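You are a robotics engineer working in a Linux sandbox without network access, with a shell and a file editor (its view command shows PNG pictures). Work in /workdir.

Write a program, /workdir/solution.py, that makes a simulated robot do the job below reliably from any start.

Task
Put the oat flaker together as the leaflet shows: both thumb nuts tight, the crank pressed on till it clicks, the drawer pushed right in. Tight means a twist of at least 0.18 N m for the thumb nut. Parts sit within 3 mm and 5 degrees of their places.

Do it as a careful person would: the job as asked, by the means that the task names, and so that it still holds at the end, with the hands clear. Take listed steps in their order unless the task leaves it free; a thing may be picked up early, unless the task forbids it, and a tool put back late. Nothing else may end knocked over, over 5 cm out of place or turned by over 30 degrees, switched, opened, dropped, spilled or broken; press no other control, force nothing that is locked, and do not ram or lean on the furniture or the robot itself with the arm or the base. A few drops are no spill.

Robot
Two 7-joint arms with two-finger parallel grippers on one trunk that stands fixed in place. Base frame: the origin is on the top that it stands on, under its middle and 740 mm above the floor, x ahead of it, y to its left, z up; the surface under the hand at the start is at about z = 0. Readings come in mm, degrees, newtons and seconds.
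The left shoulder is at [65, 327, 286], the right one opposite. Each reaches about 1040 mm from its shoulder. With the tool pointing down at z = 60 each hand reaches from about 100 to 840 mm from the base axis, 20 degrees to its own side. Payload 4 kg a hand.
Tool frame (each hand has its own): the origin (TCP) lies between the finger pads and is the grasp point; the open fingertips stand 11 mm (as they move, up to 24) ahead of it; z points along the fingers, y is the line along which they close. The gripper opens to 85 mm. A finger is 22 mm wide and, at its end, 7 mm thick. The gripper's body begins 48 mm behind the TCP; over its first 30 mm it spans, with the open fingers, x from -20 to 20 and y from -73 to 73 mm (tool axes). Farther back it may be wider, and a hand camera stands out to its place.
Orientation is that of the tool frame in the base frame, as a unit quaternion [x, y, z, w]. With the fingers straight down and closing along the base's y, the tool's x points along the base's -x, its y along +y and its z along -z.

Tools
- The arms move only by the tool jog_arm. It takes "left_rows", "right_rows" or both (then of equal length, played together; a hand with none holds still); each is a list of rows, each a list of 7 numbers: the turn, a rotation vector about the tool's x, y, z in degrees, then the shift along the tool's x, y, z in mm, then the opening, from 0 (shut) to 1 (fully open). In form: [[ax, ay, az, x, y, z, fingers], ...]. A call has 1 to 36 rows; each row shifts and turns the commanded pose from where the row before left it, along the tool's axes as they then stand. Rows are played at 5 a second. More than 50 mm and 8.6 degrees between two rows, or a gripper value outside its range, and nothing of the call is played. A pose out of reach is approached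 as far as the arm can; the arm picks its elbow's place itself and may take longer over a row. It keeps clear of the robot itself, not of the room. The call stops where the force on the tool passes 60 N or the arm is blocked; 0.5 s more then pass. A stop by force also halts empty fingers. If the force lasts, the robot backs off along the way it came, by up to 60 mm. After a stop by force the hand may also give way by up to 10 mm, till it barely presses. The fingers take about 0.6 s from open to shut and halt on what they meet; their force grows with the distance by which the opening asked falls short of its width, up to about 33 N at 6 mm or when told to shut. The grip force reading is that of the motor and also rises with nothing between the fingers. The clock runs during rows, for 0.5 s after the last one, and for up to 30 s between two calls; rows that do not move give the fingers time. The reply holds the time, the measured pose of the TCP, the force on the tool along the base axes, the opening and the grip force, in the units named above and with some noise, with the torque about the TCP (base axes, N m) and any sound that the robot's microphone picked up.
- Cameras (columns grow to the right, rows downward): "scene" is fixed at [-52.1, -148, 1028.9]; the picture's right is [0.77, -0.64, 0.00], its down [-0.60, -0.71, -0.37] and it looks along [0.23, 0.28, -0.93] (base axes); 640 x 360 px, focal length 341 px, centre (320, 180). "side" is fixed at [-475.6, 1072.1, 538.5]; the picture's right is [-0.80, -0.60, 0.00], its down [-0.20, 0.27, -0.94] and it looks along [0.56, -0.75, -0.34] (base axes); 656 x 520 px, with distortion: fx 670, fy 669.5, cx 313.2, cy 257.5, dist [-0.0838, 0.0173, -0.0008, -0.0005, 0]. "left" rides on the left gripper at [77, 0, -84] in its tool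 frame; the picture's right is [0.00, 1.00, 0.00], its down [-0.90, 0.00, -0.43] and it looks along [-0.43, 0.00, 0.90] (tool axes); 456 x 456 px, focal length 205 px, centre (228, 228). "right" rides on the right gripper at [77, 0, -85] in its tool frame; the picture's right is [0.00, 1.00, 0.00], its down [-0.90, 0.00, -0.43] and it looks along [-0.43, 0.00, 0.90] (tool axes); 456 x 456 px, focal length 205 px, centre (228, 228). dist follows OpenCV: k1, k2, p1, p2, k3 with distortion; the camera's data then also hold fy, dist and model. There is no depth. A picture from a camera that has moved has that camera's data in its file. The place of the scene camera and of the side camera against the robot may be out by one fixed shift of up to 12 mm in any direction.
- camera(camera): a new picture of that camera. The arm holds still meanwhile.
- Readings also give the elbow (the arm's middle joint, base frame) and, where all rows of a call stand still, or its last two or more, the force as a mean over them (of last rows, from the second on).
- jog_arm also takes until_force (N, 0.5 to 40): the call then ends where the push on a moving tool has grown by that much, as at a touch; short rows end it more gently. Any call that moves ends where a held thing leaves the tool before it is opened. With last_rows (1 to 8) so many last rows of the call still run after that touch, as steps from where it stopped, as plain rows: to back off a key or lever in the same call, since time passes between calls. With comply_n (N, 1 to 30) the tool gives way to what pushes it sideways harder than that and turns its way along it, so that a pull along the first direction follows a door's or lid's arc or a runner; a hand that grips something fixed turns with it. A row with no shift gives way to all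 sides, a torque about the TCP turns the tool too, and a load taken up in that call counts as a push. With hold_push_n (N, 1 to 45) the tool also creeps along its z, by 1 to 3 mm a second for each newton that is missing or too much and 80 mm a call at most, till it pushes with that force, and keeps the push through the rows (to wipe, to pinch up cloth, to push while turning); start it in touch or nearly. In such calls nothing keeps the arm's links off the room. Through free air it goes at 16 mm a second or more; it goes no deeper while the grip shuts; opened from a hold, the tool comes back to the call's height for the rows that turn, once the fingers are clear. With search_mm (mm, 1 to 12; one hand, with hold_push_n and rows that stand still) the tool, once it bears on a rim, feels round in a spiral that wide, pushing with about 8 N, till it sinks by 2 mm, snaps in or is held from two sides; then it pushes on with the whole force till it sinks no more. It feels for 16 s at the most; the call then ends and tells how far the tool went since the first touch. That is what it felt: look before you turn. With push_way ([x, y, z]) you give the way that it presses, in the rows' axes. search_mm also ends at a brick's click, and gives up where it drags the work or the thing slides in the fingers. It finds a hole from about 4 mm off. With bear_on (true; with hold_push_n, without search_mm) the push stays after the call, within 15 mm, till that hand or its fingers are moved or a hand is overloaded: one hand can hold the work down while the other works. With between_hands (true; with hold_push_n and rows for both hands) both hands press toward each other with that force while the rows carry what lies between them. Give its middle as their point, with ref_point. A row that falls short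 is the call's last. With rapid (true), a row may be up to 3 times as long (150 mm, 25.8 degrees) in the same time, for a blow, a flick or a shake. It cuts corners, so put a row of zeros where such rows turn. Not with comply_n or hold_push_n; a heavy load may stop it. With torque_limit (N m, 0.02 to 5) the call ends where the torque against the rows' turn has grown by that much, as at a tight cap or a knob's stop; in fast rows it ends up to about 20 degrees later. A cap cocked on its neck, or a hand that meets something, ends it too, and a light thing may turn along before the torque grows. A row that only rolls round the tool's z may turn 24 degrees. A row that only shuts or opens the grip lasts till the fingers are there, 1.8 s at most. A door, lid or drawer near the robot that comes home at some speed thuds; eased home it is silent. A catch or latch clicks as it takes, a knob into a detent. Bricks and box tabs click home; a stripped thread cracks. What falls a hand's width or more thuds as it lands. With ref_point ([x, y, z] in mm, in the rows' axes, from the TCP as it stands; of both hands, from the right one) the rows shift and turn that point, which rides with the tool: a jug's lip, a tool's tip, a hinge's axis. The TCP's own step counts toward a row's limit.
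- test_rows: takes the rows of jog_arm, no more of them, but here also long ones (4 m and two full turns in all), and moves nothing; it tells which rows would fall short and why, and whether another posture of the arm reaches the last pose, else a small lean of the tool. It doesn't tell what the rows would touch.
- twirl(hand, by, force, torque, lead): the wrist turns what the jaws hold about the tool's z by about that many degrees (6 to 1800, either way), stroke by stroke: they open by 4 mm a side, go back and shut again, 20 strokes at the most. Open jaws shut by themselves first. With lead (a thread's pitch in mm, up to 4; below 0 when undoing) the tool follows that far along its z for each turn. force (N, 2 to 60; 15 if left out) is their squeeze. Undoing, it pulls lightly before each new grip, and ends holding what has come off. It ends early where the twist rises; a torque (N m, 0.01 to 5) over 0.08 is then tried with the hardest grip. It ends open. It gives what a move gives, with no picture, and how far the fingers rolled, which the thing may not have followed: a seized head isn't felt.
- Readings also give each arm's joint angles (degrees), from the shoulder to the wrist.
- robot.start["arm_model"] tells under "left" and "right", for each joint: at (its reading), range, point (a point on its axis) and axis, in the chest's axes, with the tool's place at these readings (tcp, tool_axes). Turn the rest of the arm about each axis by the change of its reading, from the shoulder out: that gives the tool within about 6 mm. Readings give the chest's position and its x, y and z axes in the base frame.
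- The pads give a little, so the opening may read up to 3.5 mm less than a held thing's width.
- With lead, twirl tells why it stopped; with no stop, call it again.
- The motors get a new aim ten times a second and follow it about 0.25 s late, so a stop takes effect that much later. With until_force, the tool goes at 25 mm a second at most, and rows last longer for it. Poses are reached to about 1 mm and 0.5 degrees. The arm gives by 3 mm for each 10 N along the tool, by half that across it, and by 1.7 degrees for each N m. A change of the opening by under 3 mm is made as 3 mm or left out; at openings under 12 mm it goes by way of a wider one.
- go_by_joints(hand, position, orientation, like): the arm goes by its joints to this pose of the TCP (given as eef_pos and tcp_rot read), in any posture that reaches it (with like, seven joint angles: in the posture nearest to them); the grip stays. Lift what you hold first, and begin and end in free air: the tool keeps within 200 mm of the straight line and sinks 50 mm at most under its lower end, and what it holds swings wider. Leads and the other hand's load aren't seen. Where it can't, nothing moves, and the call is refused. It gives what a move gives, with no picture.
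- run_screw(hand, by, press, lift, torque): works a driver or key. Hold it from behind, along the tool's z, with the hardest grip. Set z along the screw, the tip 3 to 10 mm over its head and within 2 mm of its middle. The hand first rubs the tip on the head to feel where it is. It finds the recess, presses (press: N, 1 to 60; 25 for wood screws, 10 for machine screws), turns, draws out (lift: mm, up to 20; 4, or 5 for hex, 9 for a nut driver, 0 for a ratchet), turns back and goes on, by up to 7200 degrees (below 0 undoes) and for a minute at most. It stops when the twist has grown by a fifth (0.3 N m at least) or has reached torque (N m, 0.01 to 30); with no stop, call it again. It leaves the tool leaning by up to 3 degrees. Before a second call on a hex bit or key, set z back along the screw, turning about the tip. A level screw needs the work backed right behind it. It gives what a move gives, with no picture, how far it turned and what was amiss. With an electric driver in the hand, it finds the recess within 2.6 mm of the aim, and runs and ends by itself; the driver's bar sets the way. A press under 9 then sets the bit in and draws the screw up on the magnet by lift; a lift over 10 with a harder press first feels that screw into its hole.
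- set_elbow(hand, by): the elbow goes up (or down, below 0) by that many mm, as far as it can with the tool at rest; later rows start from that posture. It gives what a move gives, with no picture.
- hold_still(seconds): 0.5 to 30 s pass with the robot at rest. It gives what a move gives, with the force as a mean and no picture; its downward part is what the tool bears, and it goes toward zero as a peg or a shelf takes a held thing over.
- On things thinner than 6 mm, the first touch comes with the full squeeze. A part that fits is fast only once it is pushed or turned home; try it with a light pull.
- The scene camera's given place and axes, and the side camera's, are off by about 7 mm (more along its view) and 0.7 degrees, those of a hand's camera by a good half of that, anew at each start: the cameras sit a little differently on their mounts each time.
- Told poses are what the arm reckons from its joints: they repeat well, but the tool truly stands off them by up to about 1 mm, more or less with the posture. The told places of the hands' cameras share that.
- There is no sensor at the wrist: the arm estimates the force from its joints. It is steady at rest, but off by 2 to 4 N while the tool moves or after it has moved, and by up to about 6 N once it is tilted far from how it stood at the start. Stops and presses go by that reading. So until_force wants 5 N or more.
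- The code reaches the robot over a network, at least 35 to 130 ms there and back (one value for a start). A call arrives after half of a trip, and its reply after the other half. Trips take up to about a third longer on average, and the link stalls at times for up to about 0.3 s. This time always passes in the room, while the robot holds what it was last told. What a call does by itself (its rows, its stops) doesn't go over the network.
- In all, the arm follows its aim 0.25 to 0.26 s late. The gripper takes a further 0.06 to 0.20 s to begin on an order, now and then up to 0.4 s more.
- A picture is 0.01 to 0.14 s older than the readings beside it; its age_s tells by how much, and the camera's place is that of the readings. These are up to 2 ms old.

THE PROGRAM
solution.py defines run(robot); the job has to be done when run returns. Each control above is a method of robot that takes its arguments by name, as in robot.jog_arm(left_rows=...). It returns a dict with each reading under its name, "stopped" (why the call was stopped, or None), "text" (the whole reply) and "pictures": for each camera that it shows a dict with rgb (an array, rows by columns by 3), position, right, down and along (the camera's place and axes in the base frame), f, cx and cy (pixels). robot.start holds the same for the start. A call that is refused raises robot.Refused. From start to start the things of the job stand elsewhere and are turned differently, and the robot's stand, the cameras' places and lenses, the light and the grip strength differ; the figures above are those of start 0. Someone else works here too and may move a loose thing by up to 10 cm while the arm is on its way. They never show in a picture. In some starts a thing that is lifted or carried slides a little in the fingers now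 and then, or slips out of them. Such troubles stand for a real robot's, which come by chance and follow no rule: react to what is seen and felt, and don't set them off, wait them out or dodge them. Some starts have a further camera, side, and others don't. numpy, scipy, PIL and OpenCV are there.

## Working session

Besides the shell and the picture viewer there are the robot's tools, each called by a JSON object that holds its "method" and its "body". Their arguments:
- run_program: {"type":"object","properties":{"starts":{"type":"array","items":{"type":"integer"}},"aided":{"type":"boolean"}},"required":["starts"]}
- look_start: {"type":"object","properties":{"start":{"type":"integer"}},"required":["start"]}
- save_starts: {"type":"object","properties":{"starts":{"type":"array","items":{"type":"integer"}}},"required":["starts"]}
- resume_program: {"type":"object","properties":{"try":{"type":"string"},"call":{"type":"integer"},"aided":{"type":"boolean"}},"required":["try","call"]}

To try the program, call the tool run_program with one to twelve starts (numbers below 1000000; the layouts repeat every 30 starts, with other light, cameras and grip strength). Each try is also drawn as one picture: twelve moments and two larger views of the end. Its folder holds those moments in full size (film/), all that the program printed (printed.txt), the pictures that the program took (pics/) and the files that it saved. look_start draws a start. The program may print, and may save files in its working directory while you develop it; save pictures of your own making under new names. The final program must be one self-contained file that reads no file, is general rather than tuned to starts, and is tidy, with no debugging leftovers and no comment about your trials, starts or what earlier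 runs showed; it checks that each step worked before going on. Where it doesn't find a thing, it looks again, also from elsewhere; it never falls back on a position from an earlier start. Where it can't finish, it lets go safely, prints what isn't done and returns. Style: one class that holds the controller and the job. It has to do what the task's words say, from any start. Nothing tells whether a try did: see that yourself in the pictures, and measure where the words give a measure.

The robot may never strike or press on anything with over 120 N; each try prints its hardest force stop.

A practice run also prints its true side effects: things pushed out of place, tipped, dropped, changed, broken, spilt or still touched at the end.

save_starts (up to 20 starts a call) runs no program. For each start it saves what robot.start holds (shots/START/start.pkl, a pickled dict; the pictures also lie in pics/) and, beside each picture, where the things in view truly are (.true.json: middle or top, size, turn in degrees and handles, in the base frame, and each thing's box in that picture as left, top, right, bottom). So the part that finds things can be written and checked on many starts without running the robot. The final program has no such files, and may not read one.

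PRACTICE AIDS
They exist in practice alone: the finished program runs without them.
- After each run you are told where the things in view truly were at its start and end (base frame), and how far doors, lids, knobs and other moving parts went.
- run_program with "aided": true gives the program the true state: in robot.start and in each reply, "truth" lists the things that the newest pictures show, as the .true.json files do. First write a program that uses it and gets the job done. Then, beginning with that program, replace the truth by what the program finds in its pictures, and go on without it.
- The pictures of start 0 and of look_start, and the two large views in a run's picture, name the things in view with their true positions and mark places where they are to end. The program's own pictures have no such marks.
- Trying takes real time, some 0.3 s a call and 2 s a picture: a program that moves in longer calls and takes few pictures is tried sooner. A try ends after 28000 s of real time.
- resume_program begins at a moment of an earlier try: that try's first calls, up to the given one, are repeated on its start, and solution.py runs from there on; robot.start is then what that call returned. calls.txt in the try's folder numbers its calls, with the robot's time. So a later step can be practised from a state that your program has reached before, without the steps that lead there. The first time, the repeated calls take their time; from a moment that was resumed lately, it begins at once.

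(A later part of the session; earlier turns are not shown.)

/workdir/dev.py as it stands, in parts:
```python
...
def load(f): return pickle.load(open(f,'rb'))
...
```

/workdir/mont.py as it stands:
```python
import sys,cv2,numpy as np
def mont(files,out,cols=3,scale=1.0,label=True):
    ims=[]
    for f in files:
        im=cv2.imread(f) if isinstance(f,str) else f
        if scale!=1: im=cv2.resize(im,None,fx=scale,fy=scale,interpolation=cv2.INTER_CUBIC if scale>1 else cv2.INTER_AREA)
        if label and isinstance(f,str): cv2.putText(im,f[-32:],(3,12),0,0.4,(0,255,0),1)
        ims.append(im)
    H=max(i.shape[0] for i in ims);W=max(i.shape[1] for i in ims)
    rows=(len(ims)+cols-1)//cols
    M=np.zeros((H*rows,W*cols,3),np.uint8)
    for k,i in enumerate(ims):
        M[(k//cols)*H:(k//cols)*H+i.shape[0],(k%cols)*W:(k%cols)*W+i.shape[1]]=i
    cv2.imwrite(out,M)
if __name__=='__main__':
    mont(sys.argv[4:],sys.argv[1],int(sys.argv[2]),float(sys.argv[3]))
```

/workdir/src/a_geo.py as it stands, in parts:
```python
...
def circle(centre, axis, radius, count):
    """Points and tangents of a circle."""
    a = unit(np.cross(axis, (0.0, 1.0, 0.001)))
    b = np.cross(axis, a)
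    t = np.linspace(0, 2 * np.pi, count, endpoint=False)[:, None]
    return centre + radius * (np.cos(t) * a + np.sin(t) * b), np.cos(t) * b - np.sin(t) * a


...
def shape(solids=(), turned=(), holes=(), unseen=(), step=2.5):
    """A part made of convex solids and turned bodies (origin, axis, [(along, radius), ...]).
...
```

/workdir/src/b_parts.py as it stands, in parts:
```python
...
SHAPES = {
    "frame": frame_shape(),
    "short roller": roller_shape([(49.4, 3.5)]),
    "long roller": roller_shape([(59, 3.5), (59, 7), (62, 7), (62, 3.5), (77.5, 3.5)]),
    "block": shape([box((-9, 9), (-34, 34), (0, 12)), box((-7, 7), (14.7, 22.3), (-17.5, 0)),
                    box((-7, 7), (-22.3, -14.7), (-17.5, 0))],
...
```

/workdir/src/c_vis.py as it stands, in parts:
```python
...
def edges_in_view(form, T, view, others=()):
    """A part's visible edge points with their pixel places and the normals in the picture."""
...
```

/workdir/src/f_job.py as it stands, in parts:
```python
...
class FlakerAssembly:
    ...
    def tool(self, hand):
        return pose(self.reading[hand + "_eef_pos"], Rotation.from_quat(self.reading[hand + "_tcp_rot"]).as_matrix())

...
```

```bash
cd /workdir && cat src/f_job.py && cat tail_aided.py
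```

```text
# ---------------------------------------------------------------- the controller and the job

class Trouble(Exception):
    """A step did not work out."""


HANDS = ("left", "right")
POINTING_DOWN = np.diag([-1.0, 1.0, -1.0])
CAMERA_LEAN = 25.5
JOINT_ROOM = np.array([168, 120, 168, 143, 168, 112, 168])


class FlakerAssembly:
    def __init__(self, robot):
        self.robot = robot
        self.reading = robot.start
        self.things = {}
        self.arms = {hand: self.make_arm(hand) for hand in HANDS}
        self.skins = {}

    def make_arm(self, hand):
        model = self.robot.start["arm_model"][hand]
        sign = np.sign(model["axis"][0][2])
        chest = np.array(self.robot.start["chest position"])
        return Rec(hand=hand, side=1 if hand == "left" else -1, shoulder=chest + model["point"][0] * (X + Y),
                   signs=np.array([sign, 1, -sign, 1, -sign, 1, -sign]), aim=self.tool(hand),
                   opening=FULL_OPENING, mount=np.eye(4), held=None, parked=False)

    # ------------------------------------------------------------ readings and plain moves

    def tool(self, hand):
        return pose(self.reading[hand + "_eef_pos"], Rotation.from_quat(self.reading[hand + "_tcp_rot"]).as_matrix())

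    def joints(self, hand):
        return np.array(self.reading[hand + "_joint angles"])

    def width(self, hand):
        return self.reading[hand + "_grip_width"]

    def force(self, hand):
        return np.array(self.reading[hand + "_force"])

    def other(self, hand):
        return HANDS[hand == "left"]

    def call(self, control, **arguments):
        self.reading = getattr(self.robot, control)(**arguments)
        return self.reading["stopped"]

    def rows(self, hand, path):
        """The rows that lead the commanded pose along a path."""
        arm = self.arms[hand]
        steps = [inv(a) @ b for a, b in zip([arm.aim] + path, path)]
        fingers = float(np.clip(arm.opening / FULL_OPENING, 0, 1))
        return [[*rotvec(s[:3, :3]).tolist(), *s[:3, 3].tolist(), fingers] for s in steps]

    def follow(self, hand, path, **options):
        """Plays a path of poses; returns why it was stopped, if it was."""
        arm = self.arms[hand]
        arm.parked = False
        for first in range(0, len(path), 36):
            piece = path[first:first + 36]
            stopped = self.call("jog_arm", **{hand + "_rows": self.rows(hand, piece)}, **options)
            here = self.tool(hand)
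            if stopped and "on the row's line" in stopped:
                passed = [T for a, b in zip([arm.aim] + piece, piece) for T in between(a, b, 0.25, 0.25)]
                arm.aim = min(passed, key=lambda T: sum(apart(T, here)))
            else:
                arm.aim = piece[-1]
            shift, twist = apart(arm.aim, here)
            if shift > 2.5 or twist > 1.5 or "hold_push_n" in options:
                arm.aim = here
            elif not options:
                arm.aim = nudged(arm.aim, 0.15 * gap(arm.aim, here))
            if stopped:
                return stopped
        return None

    def glide(self, hand, goal, step=30.0, **options):
        """Moves in a straight line."""
        return self.follow(hand, between(self.arms[hand].aim, goal, step, min(8.0, step)), **options)

    def set_fingers(self, hand, opening):
        self.arms[hand].opening = min(opening, FULL_OPENING)
        self.follow(hand, [self.arms[hand].aim] * 3)

    def reaches(self, hand, path):
        rows = self.rows(hand, path[::-1][::len(path) // 36 + 1][::-1])
        return "fall short" not in self.robot.test_rows(**{hand + "_rows": rows})["text"]

    # ------------------------------------------------------------ room to move

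    def posture(self, hand, T):
        """The easiest joint angles for a tool pose and their cost, or None."""
        arm = self.arms[hand]
        joints, elbows, wrist = postures(arm, T)
        if not len(joints):
            return None
        cost = (np.maximum(abs(joints) - (JOINT_ROOM - (40, 30, 40, 12, 40, 20, 40)), 0)
                / (25, 20, 25, 8, 25, 15, 25)) ** 2
        cost = cost.sum(1) + (np.tile(SWIVELS, 4) / 0.6) ** 2 + (joints[:, 2] / 110) ** 2 + (joints[:, 4] / 110) ** 2
        cost[(abs(joints) > JOINT_ROOM).any(1)] = np.inf
        t = np.linspace(0, 1, 6)[:, None, None]
        hand_line = np.linspace(wrist, T[:3, 3] - 60 * T[:3, 2], 6)
        links = np.concatenate([elbows + t * (wrist - elbows), np.repeat(hand_line[:, None], len(elbows), 1)])
        posts = TRUNK + [(a.shoulder * (X + Y), a.shoulder, 52) for a in self.arms.values()]
        for a, b, radius in posts:
            cost[(line_distance(links, a, b) < radius + 55).any(0)] = np.inf
        best = np.argmin(cost)
        return Rec(joints=joints[best], cost=cost[best]) if np.isfinite(cost[best]) else None

    def hand_points(self, opening):
        key = int(round(opening))
        if key not in self.skins:
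            solids = gripper_solids(key)
            wrist = np.vstack([circle(-z * Z, Z, 48, 12)[0] for z in range(200, 360, 20)])
            self.skins[key] = np.vstack([skin(solids[:6], 7), skin(solids[6:], 16), wrist])
        return self.skins[key]

    def room(self, points, ignore=(), extra=()):
        """The least distance of some points from the table and the known things."""
        points = points.reshape(-1, 3)
        least = points[:, 2].min()
        for thing in [t for name, t in self.things.items() if name not in ignore] + list(extra):
            form = SHAPES[thing.kind]
            local = place(inv(thing.pose), points)
            near = ((local > form.corners.min(0) - 25) & (local < form.corners.max(0) + 25)).all(1)
            if near.any():
                least = min(least, clearance(form.body, local[near]).min())
        for arm in self.arms.values():
            least = min(least, line_distance(points, arm.shoulder * (X + Y), arm.shoulder).min() - 50)
        return min(least, 25.0)

    def hand_room(self, poses, opening, ignore=(), extra=()):
        points = self.hand_points(opening)
        return self.room(np.array([place(T, points) for T in poses]), ignore, extra)

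    def path_is_clear(self, hand, path):
        """Whether the hand and its load keep clear all along a path, or no closer than at its ends."""
        arm = self.arms[hand]
        points, ignore = self.hand_points(self.width(hand)), ()
        if arm.held:
            ignore = (arm.held.name,)
            points = np.vstack([points, place(arm.held.grip, SHAPES[self.things[arm.held.name].kind].points[::3])])
        ends = [self.room(place(T, points), ignore) for T in (arm.aim, path[-1])]
        for T in path:
            need = min(18, *(room - 1.5 + 0.15 * apart(T, end)[0] for room, end in zip(ends, (arm.aim, path[-1]))))
            if self.room(place(T, points), ignore) < need:
                return False
        return True

    def travel(self, hand, goal):
        """Brings the hand to a pose in free air, as low over the things as is safe."""
        arm = self.arms[hand]
        plan = self.posture(hand, goal)
        if plan is None:
            raise Trouble("a pose is out of reach")
        change = (plan.joints - self.joints(hand)) * arm.signs
        swing = change[::2].sum()
        settled = arm.held or abs(change[[0, 2, 4]]).max() < 110
        low = max(arm.aim[2, 3], goal[2, 3])
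        heights = [None] + list(np.arange(low, max(low, 400) + 1, 30)) if settled else []
        tests = 0
        for height in heights:
            path = route(arm.aim, goal, height, swing)
            if tests < 4 and self.path_is_clear(hand, path):
                tests += 1
                if self.reaches(hand, path):
                    return self.arrive(hand, path)
        self.go_by_joints(hand, goal)

    def arrive(self, hand, path):
        stopped = self.follow(hand, path)
        if stopped:
            raise Trouble(stopped)
        shift, twist = apart(self.tool(hand), path[-1])
        if shift > 6 or twist > 3:
            raise Trouble(f"the {hand} hand fell short of a pose")

    def go_by_joints(self, hand, goal):
        """Rises, changes the arm's posture high over the table, and comes down to the goal."""
        arm = self.arms[hand]
        if arm.aim[2, 3] < 330:
            self.glide(hand, shifted(arm.aim, (340 - arm.aim[2, 3]) * Z))
        reason = "no posture found"
        for height in (380, 330, 430):
            above = shifted(goal, max(height - goal[2, 3], 0) * Z)
            plan = self.posture(hand, above)
            if plan is None:
                continue
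            try:
                stopped = self.call("go_by_joints", hand=hand, position=above[:3, 3].tolist(), like=plan.joints.tolist(),
                                    orientation=Rotation.from_matrix(above[:3, :3]).as_quat().tolist())
            except self.robot.Refused as refusal:
                reason = str(refusal)
                continue
            arm.parked = False
            arm.aim = self.tool(hand) if stopped else above
            if stopped:
                raise Trouble(stopped)
            path = between(above, goal, 35, 8)
            if not self.reaches(hand, path):
                raise Trouble("the way down is out of reach")
            return self.arrive(hand, path)
        raise Trouble(reason)

    def park(self, hand):
        arm = self.arms[hand]
        if not arm.parked:
            self.travel(hand, pose((300, 600 * arm.side, 380), turn(Z, 110 * arm.side) @ POINTING_DOWN))
            arm.parked = True

    # ------------------------------------------------------------ looking

    def snap(self, hand):
        """A picture from a hand's camera, with the gripper masked out."""
        view = make_view(self.robot.camera(camera=hand)["pictures"][hand], self.arms[hand].mount)
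        view.tool = self.tool(hand)
        for solid in gripper_solids(self.width(hand))[:7]:
            hull = cv2.convexHull(project(view, place(view.tool, solid))[0].round().astype(np.int32))
            mask = cv2.fillConvexPoly(np.zeros(view.free.shape, np.uint8), hull, 1)
            view.free &= cv2.dilate(mask, np.ones((5, 5), np.uint8)) == 0
        return view

    def viewpoint(self, target, distance, azimuth, lean=0.0):
        """The tool pose from which its camera looks at a point, leaning so far from straight down."""
        R = turn(Z, azimuth) @ turn(Y, CAMERA_LEAN - lean) @ POINTING_DOWN
        along = R @ (turn(Y, -CAMERA_LEAN) @ Z)
        return pose(np.asarray(target) - distance * along - R @ (77, 0, -84), R)

    def neighbours(self, name, T, within=190):
        """The things that may hide a part, as fit() takes them."""
        return [(SHAPES[t.kind], t.pose, 0.3) for n, t in self.things.items()
                if n != name and np.linalg.norm((t.pose - T)[:2, 3]) < within and t.kind in SHAPES]

    def calibrate(self, hand):
        """Finds how the hand's camera truly sits by looking at the frame from all round."""
        arm, frame = self.arms[hand], self.things["frame"]
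        self.park(self.other(hand))
        views = []
        for azimuth, lean in ((20, 22), (80, 8), (140, 38), (200, 10), (270, 32), (110, 22)):
            top = place(frame.pose, (0, 0, 110))
            for distance in (195, 240, 300):
                T = self.viewpoint(top, distance, arm.side * azimuth, lean)
                if self.posture(hand, T) and self.hand_room([T], FULL_OPENING) > 20:
                    self.travel(hand, T)
                    views.append(self.snap(hand))
                    break
        frame.pose, arm.mount, score = fit_mount(SHAPES["frame"], frame.pose, views)
        print(hand, "camera", gap(np.eye(4), arm.mount), "frame", frame.pose[:3, 3], score, len(views))

    def see_frame(self, view):
        frame = self.things["frame"]
        seen = refine(SHAPES["frame"], frame.pose, [view], (1.5, 1.5, 0.7, 0.2, 0.2, 1), self.neighbours("frame", frame.pose), 5)
        print("  frame", gap(frame.pose, seen.pose), round(seen.score, 2), seen.count)
        frame.pose = seen.pose
        return seen

    def see_held(self, hand, view):
        """Finds how the part sits in the fingers."""
        held = self.arms[hand].held
        thing = self.things[held.name]
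        T = view.tool @ held.grip
        seen = fit(SHAPES[thing.kind], T, [view], (1.5, 0.5, 0.8, 0.7, 2, 0.7), (3, 2, 1.5, 1.2, 1),
                   self.neighbours(held.name, T), view.tool[:3, :3])
        grip = inv(view.tool) @ seen.pose
        print("  held", gap(held.grip, grip), round(seen.score, 2), seen.count)
        held.grip, thing.pose = grip, seen.pose
        return seen

    def see_lying(self, name, views):
        thing = self.things[name]
        tilt = 6 if thing.kind == "block" else 0.5
        seen = refine(SHAPES[thing.kind], thing.pose, views, (3, 3, 0.8, tilt, tilt, 3), self.neighbours(name, thing.pose), 6)
        print("  lying", name, gap(thing.pose, seen.pose), round(seen.score, 2), seen.count)
        thing.pose = seen.pose
        return seen

    # ------------------------------------------------------------ choosing a grasp

    def seats(self, seat):
        """All poses in which a part counts as fitted, each with a cost."""
        kind, T = seat.kind, self.things["frame"].pose @ seat.pose
        if kind == "short roller":
            turns = [(spin(X, a) @ spin(Z, b), 0) for a in range(0, 360, 12) for b in (0, 180)]
        elif kind == "long roller":
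            turns = [(spin(X, a), 0) for a in range(0, 360, 12)]
        elif kind in ("block", "cover"):
            turns = [(spin(Z, b), 0) for b in (0, 180)]
        elif kind in ("nut", "hopper"):
            turns = [(spin(Z, b), 0) for b in range(0, 360, 30)]
        elif kind == "crank":
            turns = [(spin(X, a), 0) for a in (90, -90)]
        else:
            turns = [(np.eye(4), 0)]
        return [(T @ S, cost) for S, cost in turns]

    def plan(self, name, seat):
        """The hand, grasp and fitted pose that bring a part straight to its seat, or None."""
        thing = self.things[name]
        way = self.things["frame"].pose[:3, :3] @ seat.way
        options, known = [], {}

        def effort(hand, T):
            key = hand, (T[:3] * (9, 9, 9, 0.2)).round().astype(int).tobytes()
            if key not in known:
                known[key] = self.posture(hand, T)
            return known[key]

        goals = self.seats(seat)
        for grasp in grasps(thing.kind, thing.pose):
            relative = inv(thing.pose) @ grasp.tool
            for hand in HANDS:
                take = effort(hand, grasp.tool)
                if take is None:
                    continue
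                across = max(0, -self.arms[hand].side * grasp.tool[1, 3]) / 120
                for goal, cost in goals:
                    tool = goal @ relative
                    lean = angle_between(tool[:3, 2], -Z)
                    put = effort(hand, tool) if lean <= seat.lean else None
                    if put:
                        cost = (cost + grasp.cost + take.cost + put.cost + across + (lean / 30) ** 2
                                + abs(take.joints - put.joints).max() / 150 + seat.bias(tool))
                        options.append(Rec(cost=cost, hand=hand, grasp=grasp, goal=goal, tool=tool))
        for option in sorted(options, key=lambda o: o.cost):
            grasp = option.grasp
            if not hasattr(grasp, "opening"):
                grasp.opening = self.approach_opening(name, grasp)
            if grasp.opening:
                poses = [shifted(option.tool, -d * way) for d in (seat.drop, seat.drop + 12, seat.drop + 30)]
                if self.hand_room(poses, grasp.width + 5, (name,)) > 0.8:
                    return option
        return None

    def approach_opening(self, name, grasp):
        """The widest useful opening with which the hand gets down to a grasp, or None."""
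        if self.hand_room([grasp.tool], grasp.width, (name,)) < 0.8:
            return None
        for spare in (22, 15, 9):
            opening = min(grasp.width + spare, FULL_OPENING)
            poses = [shifted(grasp.tool, d * Z) for d in (0, 15, 35)]
            if self.hand_room(poses, opening) > 1.5:
                return opening
        return None

    # ------------------------------------------------------------ picking and fitting

    def pick(self, name, option):
        hand, grasp = option.hand, option.grasp
        arm, thing = self.arms[hand], self.things[name]
        relative = inv(thing.pose) @ grasp.tool
        self.park(self.other(hand))
        if arm.opening < FULL_OPENING:
            self.set_fingers(hand, FULL_OPENING)
        rise = 35 + np.ptp(place(thing.pose, SHAPES[thing.kind].corners)[:, 2]) / 2
        self.travel(hand, shifted(grasp.tool, (rise + 40) * Z))
        views = [self.snap(hand)]
        self.glide(hand, shifted(grasp.tool, rise * Z))
        views.append(self.snap(hand))
        self.see_lying(name, views)
        tool = thing.pose @ relative
        arm.opening = grasp.opening
        self.follow(hand, between(arm.aim, shifted(tool, rise * Z), 5, 3) + [shifted(tool, rise * Z)] * 2)
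        stopped = self.glide(hand, tool, 5, until_force=9)
        if stopped:
            raise Trouble(stopped)
        self.set_fingers(hand, 0)
        print("picked", name, hand, "lean", grasp.lean, "width", self.width(hand), self.reading[hand + "_grasp_force"], self.joints(hand))
        arm.held = Rec(name=name, grip=inv(self.tool(hand)) @ thing.pose, width=self.width(hand))
        arm.held.grip[1, 3] = inv(relative)[1, 3]
        self.follow(hand, between(arm.aim, shifted(arm.aim, 12 * Z), 4, 8) + between(shifted(arm.aim, 12 * Z), shifted(arm.aim, 55 * Z), 15, 8))
        print("  lifted", self.force(hand), self.width(hand))

    def line_up(self, hand, seat, variant):
        """Holds the part just off its seat and corrects its place by sight; returns the seated tool pose."""
        arm = self.arms[hand]
        for attempt in range(3):
            frame = self.things["frame"].pose
            tool = frame @ variant @ inv(arm.held.grip)
            hover = shifted(tool, -(seat.depth + (14, 5, 5)[attempt]) * frame[:3, :3] @ seat.way)
            if attempt == 0:
                self.travel(hand, hover)
            else:
                self.glide(hand, hover, 6)
            if attempt == 2:
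                return tool
            view = self.snap(hand)
            self.things[arm.held.name].pose = view.tool @ arm.held.grip
            self.see_held(hand, view)
            self.see_frame(view)

    def left_to_go(self, hand, tool, way):
        return (tool - self.tool(hand))[:3, 3] @ way

    def insert(self, hand, seat, tool):
        way = self.things["frame"].pose[:3, :3] @ seat.way
        for attempt in range(3):
            stopped = self.glide(hand, shifted(tool, (3 if seat.drop == 0 else -seat.drop) * way), 2.5, until_force=7)
            left = self.left_to_go(hand, tool, way)
            print("  insert left", round(left, 1), "off", gap(tool, self.tool(hand)), self.force(hand), bool(stopped))
            if left < seat.drop + 1.5:
                return True
            arm = self.arms[hand]
            self.follow(hand, [arm.aim] * 3, hold_push_n=8, search_mm=3, push_way=(way @ arm.aim[:3, :3]).tolist())
            print("  search:", self.reading["stopped"], self.reading["text"].split("clock")[0], gap(tool, self.tool(hand)), self.force(hand))
            tool = shifted(self.tool(hand), self.left_to_go(hand, tool, way) * way)
        return False

    def release(self, hand, spare=8, rise=45):
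        arm = self.arms[hand]
        thing = self.things[arm.held.name]
        thing.pose = self.tool(hand) @ arm.held.grip
        self.set_fingers(hand, arm.held.width + spare)
        arm.held = None
        self.glide(hand, shifted(arm.aim, rise * Z), 10)

    def fit_part(self, name, seat):
        option = self.plan(name, seat)
        if option is None:
            raise Trouble("no grasp for " + name)
        hand = option.hand
        variant = inv(self.things["frame"].pose) @ option.goal
        print("== plan", name, hand, "cost", round(option.cost, 1), "lean", option.grasp.lean, "tool z", option.tool[:3, 2], "x", option.tool[:3, 0])
        self.pick(name, option)
        tool = self.line_up(hand, seat, variant)
        self.insert(hand, seat, tool)
        return hand, variant


import pickle,traceback
np.set_printoptions(precision=2,suppress=True,linewidth=200)
SHAPES['leaflet']=shape([prism((-210,210),[(-96,0),(96,0),(96,265),(92,265)])],step=8)
SHAPES['board']=shape([box((-110,110),(-100,100),(0,8))],step=6)
def from_truth(truth):
    out={}
    for t in truth:
        n=t['name']
        if 'size' not in t: continue
        T=pose(t['centre'],turn(Z,t['yaw']))
        k={'oat flaker frame':'frame','bearing block':'block','roller cover':'cover','oat hopper':'hopper','oat drawer':'drawer','thumb nut':'nut','flaker crank':'crank','oat flaker leaflet':'leaflet','hopper board':'board','roller board':'board'}.get(n,n)
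        if k not in SHAPES: continue
        if k=='frame': T=T@pose((0,20,-78))
        if k=='short roller': T=T@spin(Z,-90)
        if k=='long roller': T=T@spin(Z,-90)@pose((-14.3,0,0))
        if k=='block': T=T@(spin(Y,180) if t['tilt']>170 else np.eye(4))@pose((0,0,2.7))
        if k=='cover': T=T@pose((0,0,-3))
        if k=='hopper': T=T@pose((0,0,-39))
        if k=='nut': T=T@pose((0,0,-8.7))
        if k=='drawer': T=T@pose((0,10,-23))
        if k=='crank': T=T@spin(Z,5)@pose((-34.5,-29,0))@spin(X,90)
        if k in('leaflet','board'): T[2,3]=0
        i=1
        while k in('block','nut','board') and f'{k} {i}' in out: i+=1
        out[f'{k} {i}' if k in('block','nut','board') else k]=Rec(kind=k,pose=T)
    return out
def seat(kind,p,depth,way=-Z,drop=0,lean=46,bias=lambda T:0): return Rec(kind=kind,pose=pose(p),depth=depth,way=way,drop=drop,lean=lean,bias=bias)
def run(robot):
    j=FlakerAssembly(robot); j.things=from_truth(robot.start['truth'])
    snap=j.snap;cnt=[0]
    def s2(hand):
        v=snap(hand);cnt[0]+=1
        pickle.dump(dict(view=vars(v)|dict(image=v.image.astype(np.uint8)),things={n:vars(t) for n,t in j.things.items()},hand=hand,held=j.arms[hand].held and vars(j.arms[hand].held)),open(f'v{cnt[0]:03d}.pkl','wb'));print('   [pic',cnt[0],']')
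        return v
    j.snap=s2
    gbj=j.go_by_joints
    def g2(h,goal): print('   gbj',h,j.joints(h),'->',j.posture(h,goal).joints);gbj(h,goal);print('      at',j.joints(h))
    j.go_by_joints=g2
    for h in('right','left'): j.calibrate(h)
    for name,s in [('short roller',seat('short roller',(0,18.5,100),26)),('long roller',seat('long roller',(0,-18.5,100),26,drop=16)),
        ('block 1',seat('block',(-42,0,122),33)),('block 2',seat('block',(42,0,122),33)),('cover',seat('cover',(0,0,134),21))]:
        hand,variant=j.fit_part(name,s)
        j.release(hand,5)
        j.things[name].pose=j.things['frame'].pose@variant
        j.set_fingers(hand,85.3);v=j.snap(hand);j.see_frame(v);j.see_lying(name,[v])
    hand,variant=j.fit_part('nut 1',seat('nut',(42,0,155),0,lean=1))
    for i in range(4):
        j.call('twirl',hand=hand,by=720,lead=1.25,torque=0.25)
        print(j.reading['stopped'],j.reading['text'].split('clock')[0],j.tool(hand)[:3,3],j.joints(hand),j.reading['clock'])
    print(j.reading['text'])
    j.snap(hand)
```

```bash
cd /workdir && cat runs/007_start3/printed.txt | head -120; ls runs/007_start3 | head -80
```

```text
   [pic 1 ]
   [pic 2 ]
   [pic 3 ]
   [pic 4 ]
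   [pic 5 ]
   gbj right [  70.3   26.6   22.2   94.6  -16.8   56.5 -131.9] -> [58.41 29.02 -0.   87.94 -0.81 59.61 11.98]
      at [56.2 29.3 -3.2 87.8  1.1 59.6 10.3]
   [pic 6 ]
right camera [ 2.09  3.77 -6.84  0.22  0.03  0.09] frame [319.72  99.06  -0.21] 0.6783593851148544 6
   gbj right [56.2 29.3 -3.2 87.8  1.1 59.6 10.3] -> [-48.37   6.47   0.    86.14  -0.    87.39 118.37]
      at [-46.7   6.2   2.2  86.4  -0.2  87.2 118.9]
   gbj left [-77.    8.8 -34.1  85.1   5.1  87.9 113. ] -> [ 39.17  13.88   0.   111.78  -3.62  56.19 122.89]
      at [ 38.   14.   -1.4 111.8  -3.   56.1 122.4]
   [pic 7 ]
   [pic 8 ]
   [pic 9 ]
   [pic 10 ]
   [pic 11 ]
   gbj left [  69.4   10.3   41.   119.8  -16.3   50.4 -108.7] -> [ 40.22  11.     0.   115.7   -2.26  50.29  31.18]
      at [ 45.4  10.9   6.4 115.9  -3.8  50.4  33.2]
   [pic 12 ]
left camera [ 4.22 -0.63 -7.14  0.08 -0.16 -0.18] frame [320.18  99.07  -0.37] 0.7460092082330365 6
== plan short roller left cost 0.7 lean 0 tool z [ 0.  0. -1.] x [ 0.2  -0.98  0.  ]
   [pic 13 ]
   [pic 14 ]
  lying short roller [ 0.04 -0.02 -0.47  0.72  0.    0.32] 0.72 385
picked short roller left lean 0 width 35.5 36.2 [  2.3  33.7  14.6 125.   -9.6  34.1 109. ]
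  lifted [-1.1 -0.7 -3.7] 35.5
   [pic 15 ]
  held [ 0.6  -0.    0.06 -0.    0.72 -0.37] 0.48 136
  frame [ 0.18 -0.07  0.34 -0.02 -0.09 -0.15] 0.74 440
   [pic 16 ]
  held [ 0.73 -0.32  0.01  0.    0.53  0.21] 0.54 125
  frame [ 0.07 -0.16 -0.24 -0.01 -0.07 -0.03] 0.77 437
  insert left 25.8 off [ 1.11 -1.36 25.8   0.04 -0.24  0.01] [ 0.9 -4.5 -2.6] True
  search: None  [ 1.31 -2.96  0.2   0.31  0.25  2.13] [-10.1  -0.4   6. ]
  insert left 0.2 off [-0.    0.    0.2   0.    0.   -0.16] [ 0.1 -0.6 -0.9] True
   [pic 17 ]
  frame [0.12 0.26 0.08 0.01 0.14 0.24] 0.75 761
  lying short roller [ 0.19  1.6  -0.2  -0.16 -0.04  0.54] 0.76 133
== plan long roller left cost 1.4 lean 0 tool z [ 0.21  0.04 -0.98] x [ 0.2  -0.98  0.  ]
   [pic 18 ]
   [pic 19 ]
  lying long roller [ 0.04  0.87 -1.04 -0.33 -0.    0.68] 0.74 502
picked long roller left lean 0 width 35.5 36.9 [ -3.6  29.8   9.6 135.2  -5.4  27.1 106.9]
  lifted [-0.4 -2.3 -2.1] 35.5
   [pic 20 ]
  held [-0.55 -0.42 -0.17  0.   -0.    0.35] 0.56 200
  frame [-0.09  0.17  0.37 -0.01  0.08  0.12] 0.71 424
   [pic 21 ]
  held [-0.44  0.04  0.42  0.01 -0.7  -0.76] 0.59 196
  frame [ 0.13 -0.11 -0.19  0.03 -0.08 -0.01] 0.7 375
  insert left 16.1 off [ 0.47 -0.02 16.15  0.26  0.28  0.21] [ 0.6  0.  -1.9] False
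   [pic 22 ]
  frame [ 0.13  0.01 -0.34 -0.   -0.05 -0.14] 0.7 708
  lying long roller [ 0.25 -0.82 -1.38 -0.14 -0.03  0.26] 0.77 176
== plan block 1 left cost 1.5 lean -20 tool z [-0.33 -0.07 -0.94] x [ 0.92  0.19 -0.34]
   [pic 23 ]
   [pic 24 ]
  lying block 1 [ 1.03  0.37 -0.1   0.01 -0.3   0.41] 0.9 290
picked block 1 left lean -20 width 18.0 36.6 [ 13.9  30.4   0.4 134.9  -8.5  34.1  -6. ]
  lifted [-1.4  0.5 -2. ] 18.0
   [pic 25 ]
  held [-0.53 -0.15  0.68  0.29  0.19  0.3 ] 0.86 94
  frame [ 0.08 -0.08 -0.31  0.01  0.01  0.06] 0.73 555
   [pic 26 ]
  held [-0.41  0.21 -0.19  0.08 -0.77 -0.19] 0.76 95
  frame [-0.01 -0.05  0.19 -0.03  0.02 -0.13] 0.73 538
  insert left 0.3 off [ 0.22 -0.05  0.31  0.05  0.47  0.1 ] [ 0.4 -0.2  0.7] True
   [pic 27 ]
  frame [-0.04  0.24 -0.2   0.11 -0.03  0.14] 0.72 540
  lying block 1 [ 0.1  -0.15 -0.31 -0.08 -0.16  0.38] 0.69 139
== plan block 2 left cost 0.4 lean 0 tool z [ 0.  0. -1.] x [-0.98 -0.2  -0.  ]
   gbj left [ 23.6  20.4  -1.3 107.5 -11.8  67.7 -30.7] -> [ 24.56  28.65   0.   103.9    0.    47.45  58.44]
      at [ 22.6  28.9  -2.5 103.7   1.6  47.7  57.3]
   [pic 28 ]
   [pic 29 ]
  lying block 2 [ 0.91 -0.06 -0.05 -0.6  -0.7  -0.48] 0.84 285
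picked block 2 left lean 0 width 18.0 36.7 [ 23.   38.   -1.5 109.6   1.1  31.3  58.2]
  lifted [ 0.2 -0.1 -1.9] 18.0
   [pic 30 ]
  held [-0.08 -0.09 -0.04  0.14  0.07 -0.25] 0.86 84
  frame [ 0.12  0.22  0.62 -0.01  0.07  0.13] 0.67 339
   [pic 31 ]
  held [-0.    0.26  0.1  -0.06 -0.08  0.01] 0.92 84
  frame [-0.22 -0.08  0.05 -0.12 -0.07  0.1 ] 0.68 326
  insert left 0.4 off [-0.54 -0.13  0.43  0.07 -0.13 -0.01] [ 0.4 -1.   1.3] True
   [pic 32 ]
  frame [ 0.28 -0.08 -0.35  0.05  0.05 -0.25] 0.69 332
  lying block 2 [-0.1   0.07  0.5  -0.2   1.15  0.07] 0.9 138
== plan cover right cost 3.5 lean 0 tool z [ 0.  0. -1.] x [-0.2   0.98 -0.  ]
Traceback (most recent call last):
  File "solution.py", line 1042, in run
    hand,variant=j.fit_part(name,s)
                 ~~~~~~~~~~^^^^^^^^
  File "solution.py", line 995, in fit_part
    self.pick(name, option)
    ~~~~~~~~~^^^^^^^^^^^^^^
  File "solution.py", line 927, in pick
    self.travel(hand, shifted(grasp.tool, (rise + 40) * Z))
    ~~~~~~~~~~~^^^^^^^^^^^^^^^^^^^^^^^^^^^^^^^^^^^^^^^^^^^^
  File "solution.py", line 727, in travel
    raise Trouble("a pose is out of reach")
<run_path>.Trouble: a pose is out of reach
calls.txt
film
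film.png
pics
printed.txt
solution.py
v001.pkl
v002.pkl
v003.pkl
v004.pkl
v005.pkl
v006.pkl
v007.pkl
v008.pkl
v009.pkl
v010.pkl
v011.pkl
v012.pkl
v013.pkl
v014.pkl
v015.pkl
v016.pkl
v017.pkl
v018.pkl
v019.pkl
v020.pkl
v021.pkl
v022.pkl
v023.pkl
v024.pkl
v025.pkl
v026.pkl
v027.pkl
v028.pkl
v029.pkl
v030.pkl
v031.pkl
v032.pkl
```

View /workdir/start0/pics/000_scene.png

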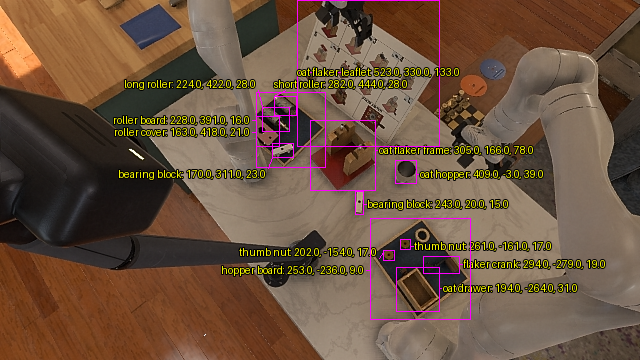

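View /workdir/runs/007_start3/film.png

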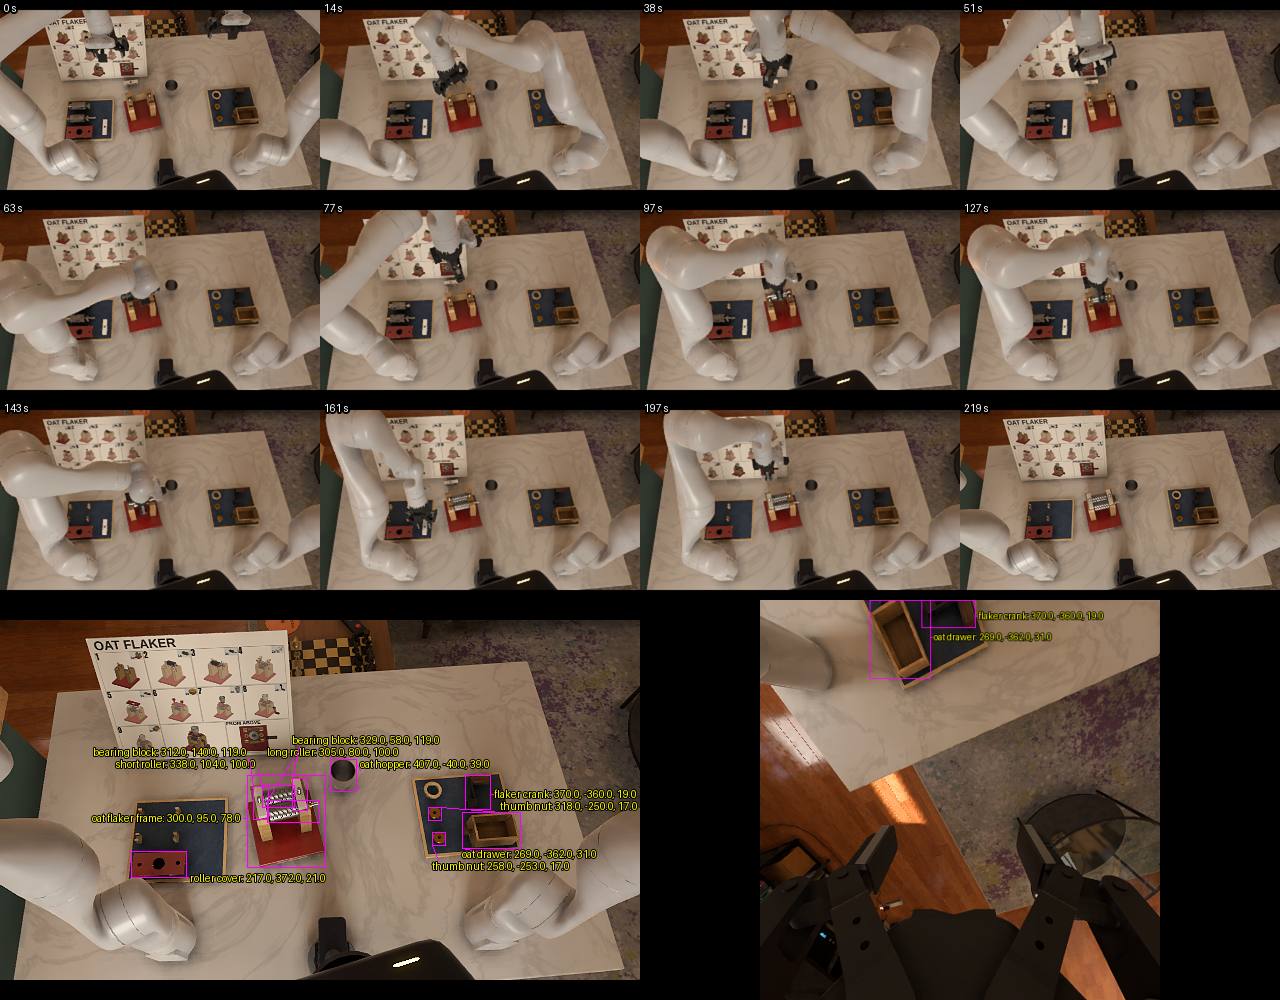

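```bash
cd /workdir && cat dev.py && cat pk.py && cat > ov.py <<'E'
# overlay of models on dumped views: ov.py out cols scale [c=x0,y0,x1,y1] files
import sys,pickle
from dev import *
from PIL import Image
out,cols,sc=sys.argv[1],int(sys.argv[2]),float(sys.argv[3]);fs=sys.argv[4:];crop=None;raw=False
while fs[0].startswith('c=') or fs[0]=='raw':
    if fs[0]=='raw': raw=True
    else: crop=[int(x) for x in fs[0][2:].split(',')]
    fs=fs[1:]
ims=[]
for f in fs:
    d=pickle.load(open(f,'rb'));v=Rec(**d['view']);im=v.image.copy();v.image=v.image.astype(np.float32)
    c=crop or [0,0,im.shape[1],im.shape[0]]
    im=cv2.resize(im[c[1]:c[3],c[0]:c[2]],None,fx=sc,fy=sc,interpolation=cv2.INTER_CUBIC)
    th={n:Rec(**t) for n,t in d['things'].items() if t['kind'] in SHAPES}
    if d.get('held'): th[d['held']['name']].pose=v.tool@d['held']['grip']
    if not raw:
      for n,t in th.items():
        oth=[(SHAPES[o.kind],o.pose,0.3) for m,o in th.items() if m!=n]
        p,uv,nr=edges_in_view(SHAPES[t.kind],t.pose,v,oth)
        col=(255,0,255) if d.get('held') and d['held']['name']==n else (0,255,0)
        for u in uv: cv2.circle(im,(int((u[0]+.5-c[0])*sc),int((u[1]+.5-c[1])*sc)),1,col,-1)
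    cv2.putText(im,f.split('/')[-1],(4,14),0,0.5,(255,255,0),1)
    ims.append(im)
h,w=max(i.shape[0] for i in ims),max(i.shape[1] for i in ims)
M=np.zeros((h*((len(ims)+cols-1)//cols),w*cols,3),np.uint8)
for i,im in enumerate(ims): M[i//cols*h:i//cols*h+im.shape[0],i%cols*w:i%cols*w+im.shape[1]]=im
Image.fromarray(M).save(out)
E
python ov.py tmp/o.png 2 2.4 c=90,130,366,400 runs/007_start3/v01[4-7].pkl
```

```text
import sys,glob,pickle,time
for f in sorted(glob.glob('/workdir/src/[a-e]_*.py')): exec(compile(open(f).read(),f,'exec'))
from mont import mont
np.set_printoptions(precision=2,suppress=True,linewidth=170)
def load(f): return pickle.load(open(f,'rb'))
_free=np.ones((456,456),np.uint8)
for sg in(1,-1):
    cv2.fillPoly(_free,[np.array([(228+sg*x,y) for x,y in[(62,255),(105,255),(135,300),(240,325),(240,460),(0,460),(0,350),(62,330)]],np.int32)],0)
_free[:3]=0;_free[:,:3]=0;_free[:,-3:]=0
def mkview(p,d=np.zeros(6)):
    if isinstance(p,str):p=load(p)
    R=Rotation.from_matrix(np.array([p['right'],p['down'],p['along']]).T).as_matrix()
    told=pose(p['position'],R)
    return Rec(image=p['rgb'].astype(np.float32),told=told,pose=told@nudged(np.eye(4),d),f=p['f'],centre=np.array([p['cx']-.5,p['cy']-.5]),free=_free>0,blockers=[])
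def draw(view,items,s=3,pad=25,gain=1.0,size=None,flip=True):
    im=np.clip(view.image[:,:,::-1]*gain,0,255).astype(np.uint8)
    im=cv2.resize(im,None,fx=s,fy=s,interpolation=cv2.INTER_CUBIC);U=[]
    for k,(form,T) in enumerate(items):
        P,uv,n=edges_in_view(form,T,view,[(f2,T2,0.3) for j,(f2,T2) in enumerate(items) if j!=k]);U.append(uv)
        for u in (uv+.5)*s-.5: cv2.circle(im,tuple(int(round(x*8)) for x in u),6,(0,255,0),-1,cv2.LINE_AA,3)
    U=np.vstack(U)
    if len(U) and pad is not None:
        a=np.maximum(U.min(0)-pad,0).astype(int)*s;b=(U.max(0)+pad).astype(int)*s
        im=im[a[1]:b[1],a[0]:b[0]]
    if flip: im=np.ascontiguousarray(im[::-1,::-1])
    if size: k=size/max(im.shape[:2]);im=cv2.resize(im,None,fx=k,fy=k,interpolation=cv2.INTER_AREA)
    return im
import sys,pickle,cv2,numpy as np
from mont import mont
out,cols,scale=sys.argv[1],int(sys.argv[2]),float(sys.argv[3])
args=sys.argv[4:]
crop=None
if args[0].startswith('c='): crop=[int(x) for x in args[0][2:].split(',')]; args=args[1:]
ims=[]
for f in args:
    im=np.ascontiguousarray(pickle.load(open(f,'rb'))['rgb'][:,:,::-1]) if f.endswith('pkl') else cv2.imread(f)
    if im.shape[0]==im.shape[1]: im=im[::-1,::-1]
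    if crop: im=im[crop[1]:crop[3],crop[0]:crop[2]]
    im=cv2.resize(im,None,fx=scale,fy=scale,interpolation=cv2.INTER_CUBIC if scale>=1 else cv2.INTER_AREA)
    cv2.putText(im,f.split('/')[-1][:-4],(3,12),0,0.45,(0,255,0),1)
    ims.append(im)
mont(ims,out,cols)
```

View /workdir/tmp/o.png

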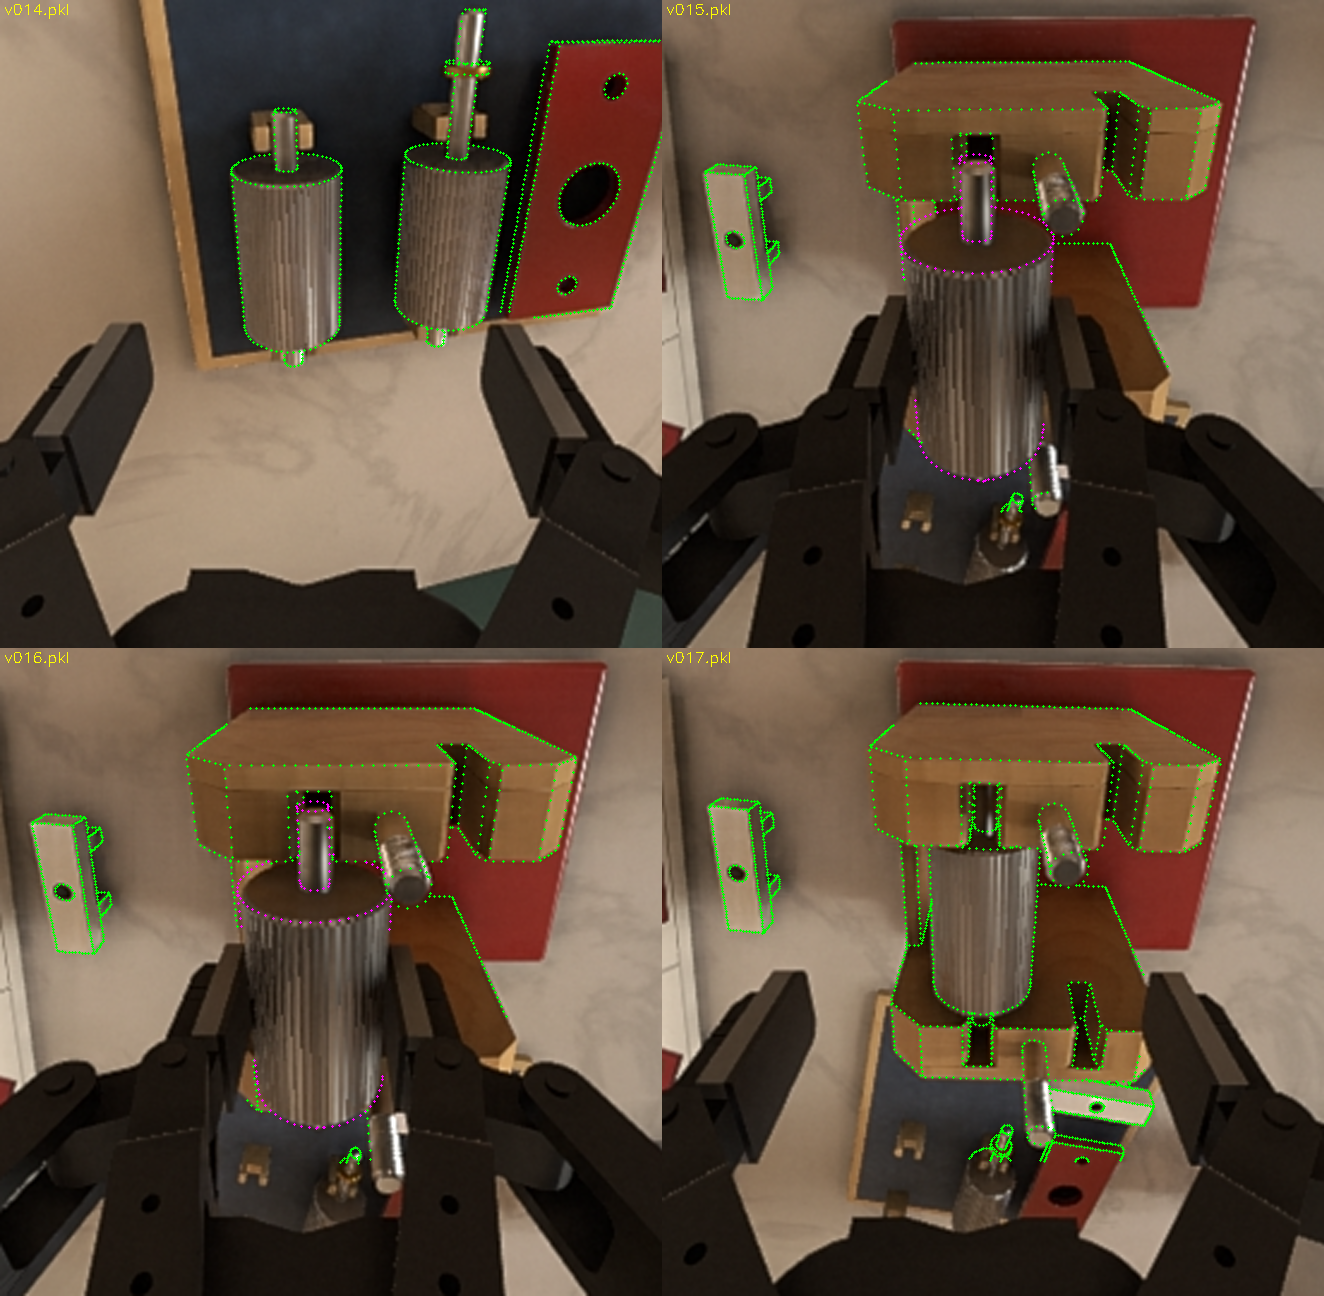

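```bash
cd /workdir && python - <<'E'
import json,glob
for s in (3,7):
  f=sorted(glob.glob(f'shots/{s}/**/*scene*.true.json',recursive=True))[0]
  d=json.load(open(f))
  for t in (d if isinstance(d,list) else d['things']): print({k:v for k,v in t.items() if k!='box'})
E
python ov.py tmp/o.png 3 6 c=190,170,262,260 raw runs/007_start3/v01[56].pkl runs/007_start3/v017.pkl; python ov.py tmp/o2.png 3 6 c=190,170,262,260 runs/007_start3/v01[56].pkl runs/007_start3/v017.pkl; python -c "
from PIL import Image
a=Image.open('tmp/o.png');b=Image.open('tmp/o2.png');m=Image.new('RGB',(a.width,a.height*2));m.paste(a,(0,0));m.paste(b,(0,a.height));m.save('tmp/o.png')"
```

```text
{'name': 'oat flaker frame', 'centre': [300.0, 95.0, 78.0], 'size': [150.0, 160.0, 156.0], 'yaw': -78.0, 'tilt': 0, 'foot_top_z': [0.0, 156.0]}
{'name': 'short roller', 'centre': [339.0, 383.0, 28.0], 'size': [36.0, 36.0, 99.0], 'yaw': 0.0, 'tilt': 90, 'foot_top_z': [7.0, 49.0]}
{'name': 'long roller', 'centre': [279.0, 368.0, 28.0], 'size': [36.0, 36.0, 128.0], 'yaw': 0.0, 'tilt': 90, 'foot_top_z': [7.0, 49.0]}
{'name': 'bearing block', 'centre': [233.0, 259.0, 23.0], 'size': [18.0, 68.0, 30.0], 'yaw': -90.0, 'tilt': 0, 'foot_top_z': [8.0, 38.0]}
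{'name': 'bearing block', 'centre': [454.0, 150.0, 15.0], 'size': [18.0, 68.0, 30.0], 'yaw': -173.0, 'tilt': 0, 'foot_top_z': [0.0, 30.0]}
{'name': 'roller cover', 'centre': [218.0, 372.0, 21.0], 'size': [114.0, 52.0, 6.0], 'yaw': -90.0, 'tilt': 0, 'foot_top_z': [18.0, 24.0]}
{'name': 'oat hopper', 'centre': [407.0, -40.0, 39.0], 'size': [58.0, 58.0, 78.0], 'yaw': 121.0, 'tilt': 0, 'foot_top_z': [0.0, 78.0]}
{'name': 'oat drawer', 'centre': [269.0, -362.0, 31.0], 'size': [62.0, 115.0, 46.0], 'yaw': -177.0, 'tilt': 0, 'foot_top_z': [8.0, 54.0]}
{'name': 'thumb nut', 'centre': [258.0, -253.0, 17.0], 'size': [28.0, 28.0, 17.0], 'yaw': -87.0, 'tilt': 0, 'foot_top_z': [8.0, 25.0]}
{'name': 'thumb nut', 'centre': [318.0, -250.0, 17.0], 'size': [28.0, 28.0, 17.0], 'yaw': -87.0, 'tilt': 0, 'foot_top_z': [8.0, 25.0]}
{'name': 'flaker crank', 'centre': [370.0, -360.0, 19.0], 'size': [22.0, 82.0, 66.0], 'yaw': -92.0, 'tilt': 90, 'foot_top_z': [8.0, 30.0]}
{'name': 'oat flaker leaflet', 'centre': [587.0, 282.0, 133.0], 'size': [420.0, 193.0, 265.0], 'yaw': -89.0, 'tilt': 0, 'foot_top_z': [0.0, 265.0]}
{'name': 'hopper board', 'centre': [322.0, -325.0, 9.0], 'size': [220.0, 200.0, 17.0], 'yaw': -87.0, 'tilt': 0, 'foot_top_z': [0.0, 17.0]}
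{'name': 'roller board', 'centre': [280.0, 338.0, 16.0], 'size': [220.0, 200.0, 31.0], 'yaw': -90.0, 'tilt': 0, 'foot_top_z': [0.0, 31.0]}
{'name': 'oat flaker frame', 'centre': [316.0, 51.0, 78.0], 'size': [150.0, 160.0, 156.0], 'yaw': -87.0, 'tilt': 0, 'foot_top_z': [0.0, 156.0]}
{'name': 'short roller', 'centre': [347.0, 337.0, 28.0], 'size': [36.0, 36.0, 99.0], 'yaw': 6.0, 'tilt': 90, 'foot_top_z': [7.0, 49.0]}
{'name': 'long roller', 'centre': [289.0, 317.0, 28.0], 'size': [36.0, 36.0, 128.0], 'yaw': 6.0, 'tilt': 90, 'foot_top_z': [7.0, 49.0]}
{'name': 'bearing block', 'centre': [240.0, 197.0, 23.0], 'size': [18.0, 68.0, 30.0], 'yaw': 89.0, 'tilt': 0, 'foot_top_z': [8.0, 38.0]}
{'name': 'bearing block', 'centre': [383.0, 232.0, 23.0], 'size': [18.0, 68.0, 30.0], 'yaw': -72.0, 'tilt': 0, 'foot_top_z': [8.0, 38.0]}
{'name': 'roller cover', 'centre': [227.0, 315.0, 21.0], 'size': [114.0, 52.0, 6.0], 'yaw': -84.0, 'tilt': 0, 'foot_top_z': [18.0, 24.0]}
{'name': 'oat hopper', 'centre': [427.0, -70.0, 39.0], 'size': [58.0, 58.0, 78.0], 'yaw': 94.0, 'tilt': 0, 'foot_top_z': [0.0, 78.0]}
{'name': 'oat drawer', 'centre': [291.0, -403.0, 31.0], 'size': [62.0, 115.0, 46.0], 'yaw': -174.0, 'tilt': 0, 'foot_top_z': [8.0, 54.0]}
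{'name': 'thumb nut', 'centre': [274.0, -294.0, 17.0], 'size': [28.0, 28.0, 17.0], 'yaw': -84.0, 'tilt': 0, 'foot_top_z': [8.0, 25.0]}
{'name': 'thumb nut', 'centre': [334.0, -288.0, 17.0], 'size': [28.0, 28.0, 17.0], 'yaw': -84.0, 'tilt': 0, 'foot_top_z': [8.0, 25.0]}
{'name': 'flaker crank', 'centre': [392.0, -395.0, 19.0], 'size': [22.0, 82.0, 66.0], 'yaw': -89.0, 'tilt': 90, 'foot_top_z': [8.0, 30.0]}
{'name': 'oat flaker leaflet', 'centre': [583.0, 204.0, 133.0], 'size': [420.0, 193.0, 265.0], 'yaw': -85.0, 'tilt': 0, 'foot_top_z': [0.0, 265.0]}
{'name': 'hopper board', 'centre': [342.0, -362.0, 9.0], 'size': [220.0, 200.0, 17.0], 'yaw': -84.0, 'tilt': 0, 'foot_top_z': [0.0, 17.0]}
{'name': 'roller board', 'centre': [293.0, 286.0, 16.0], 'size': [220.0, 200.0, 31.0], 'yaw': -84.0, 'tilt': 0, 'foot_top_z': [0.0, 31.0]}
```

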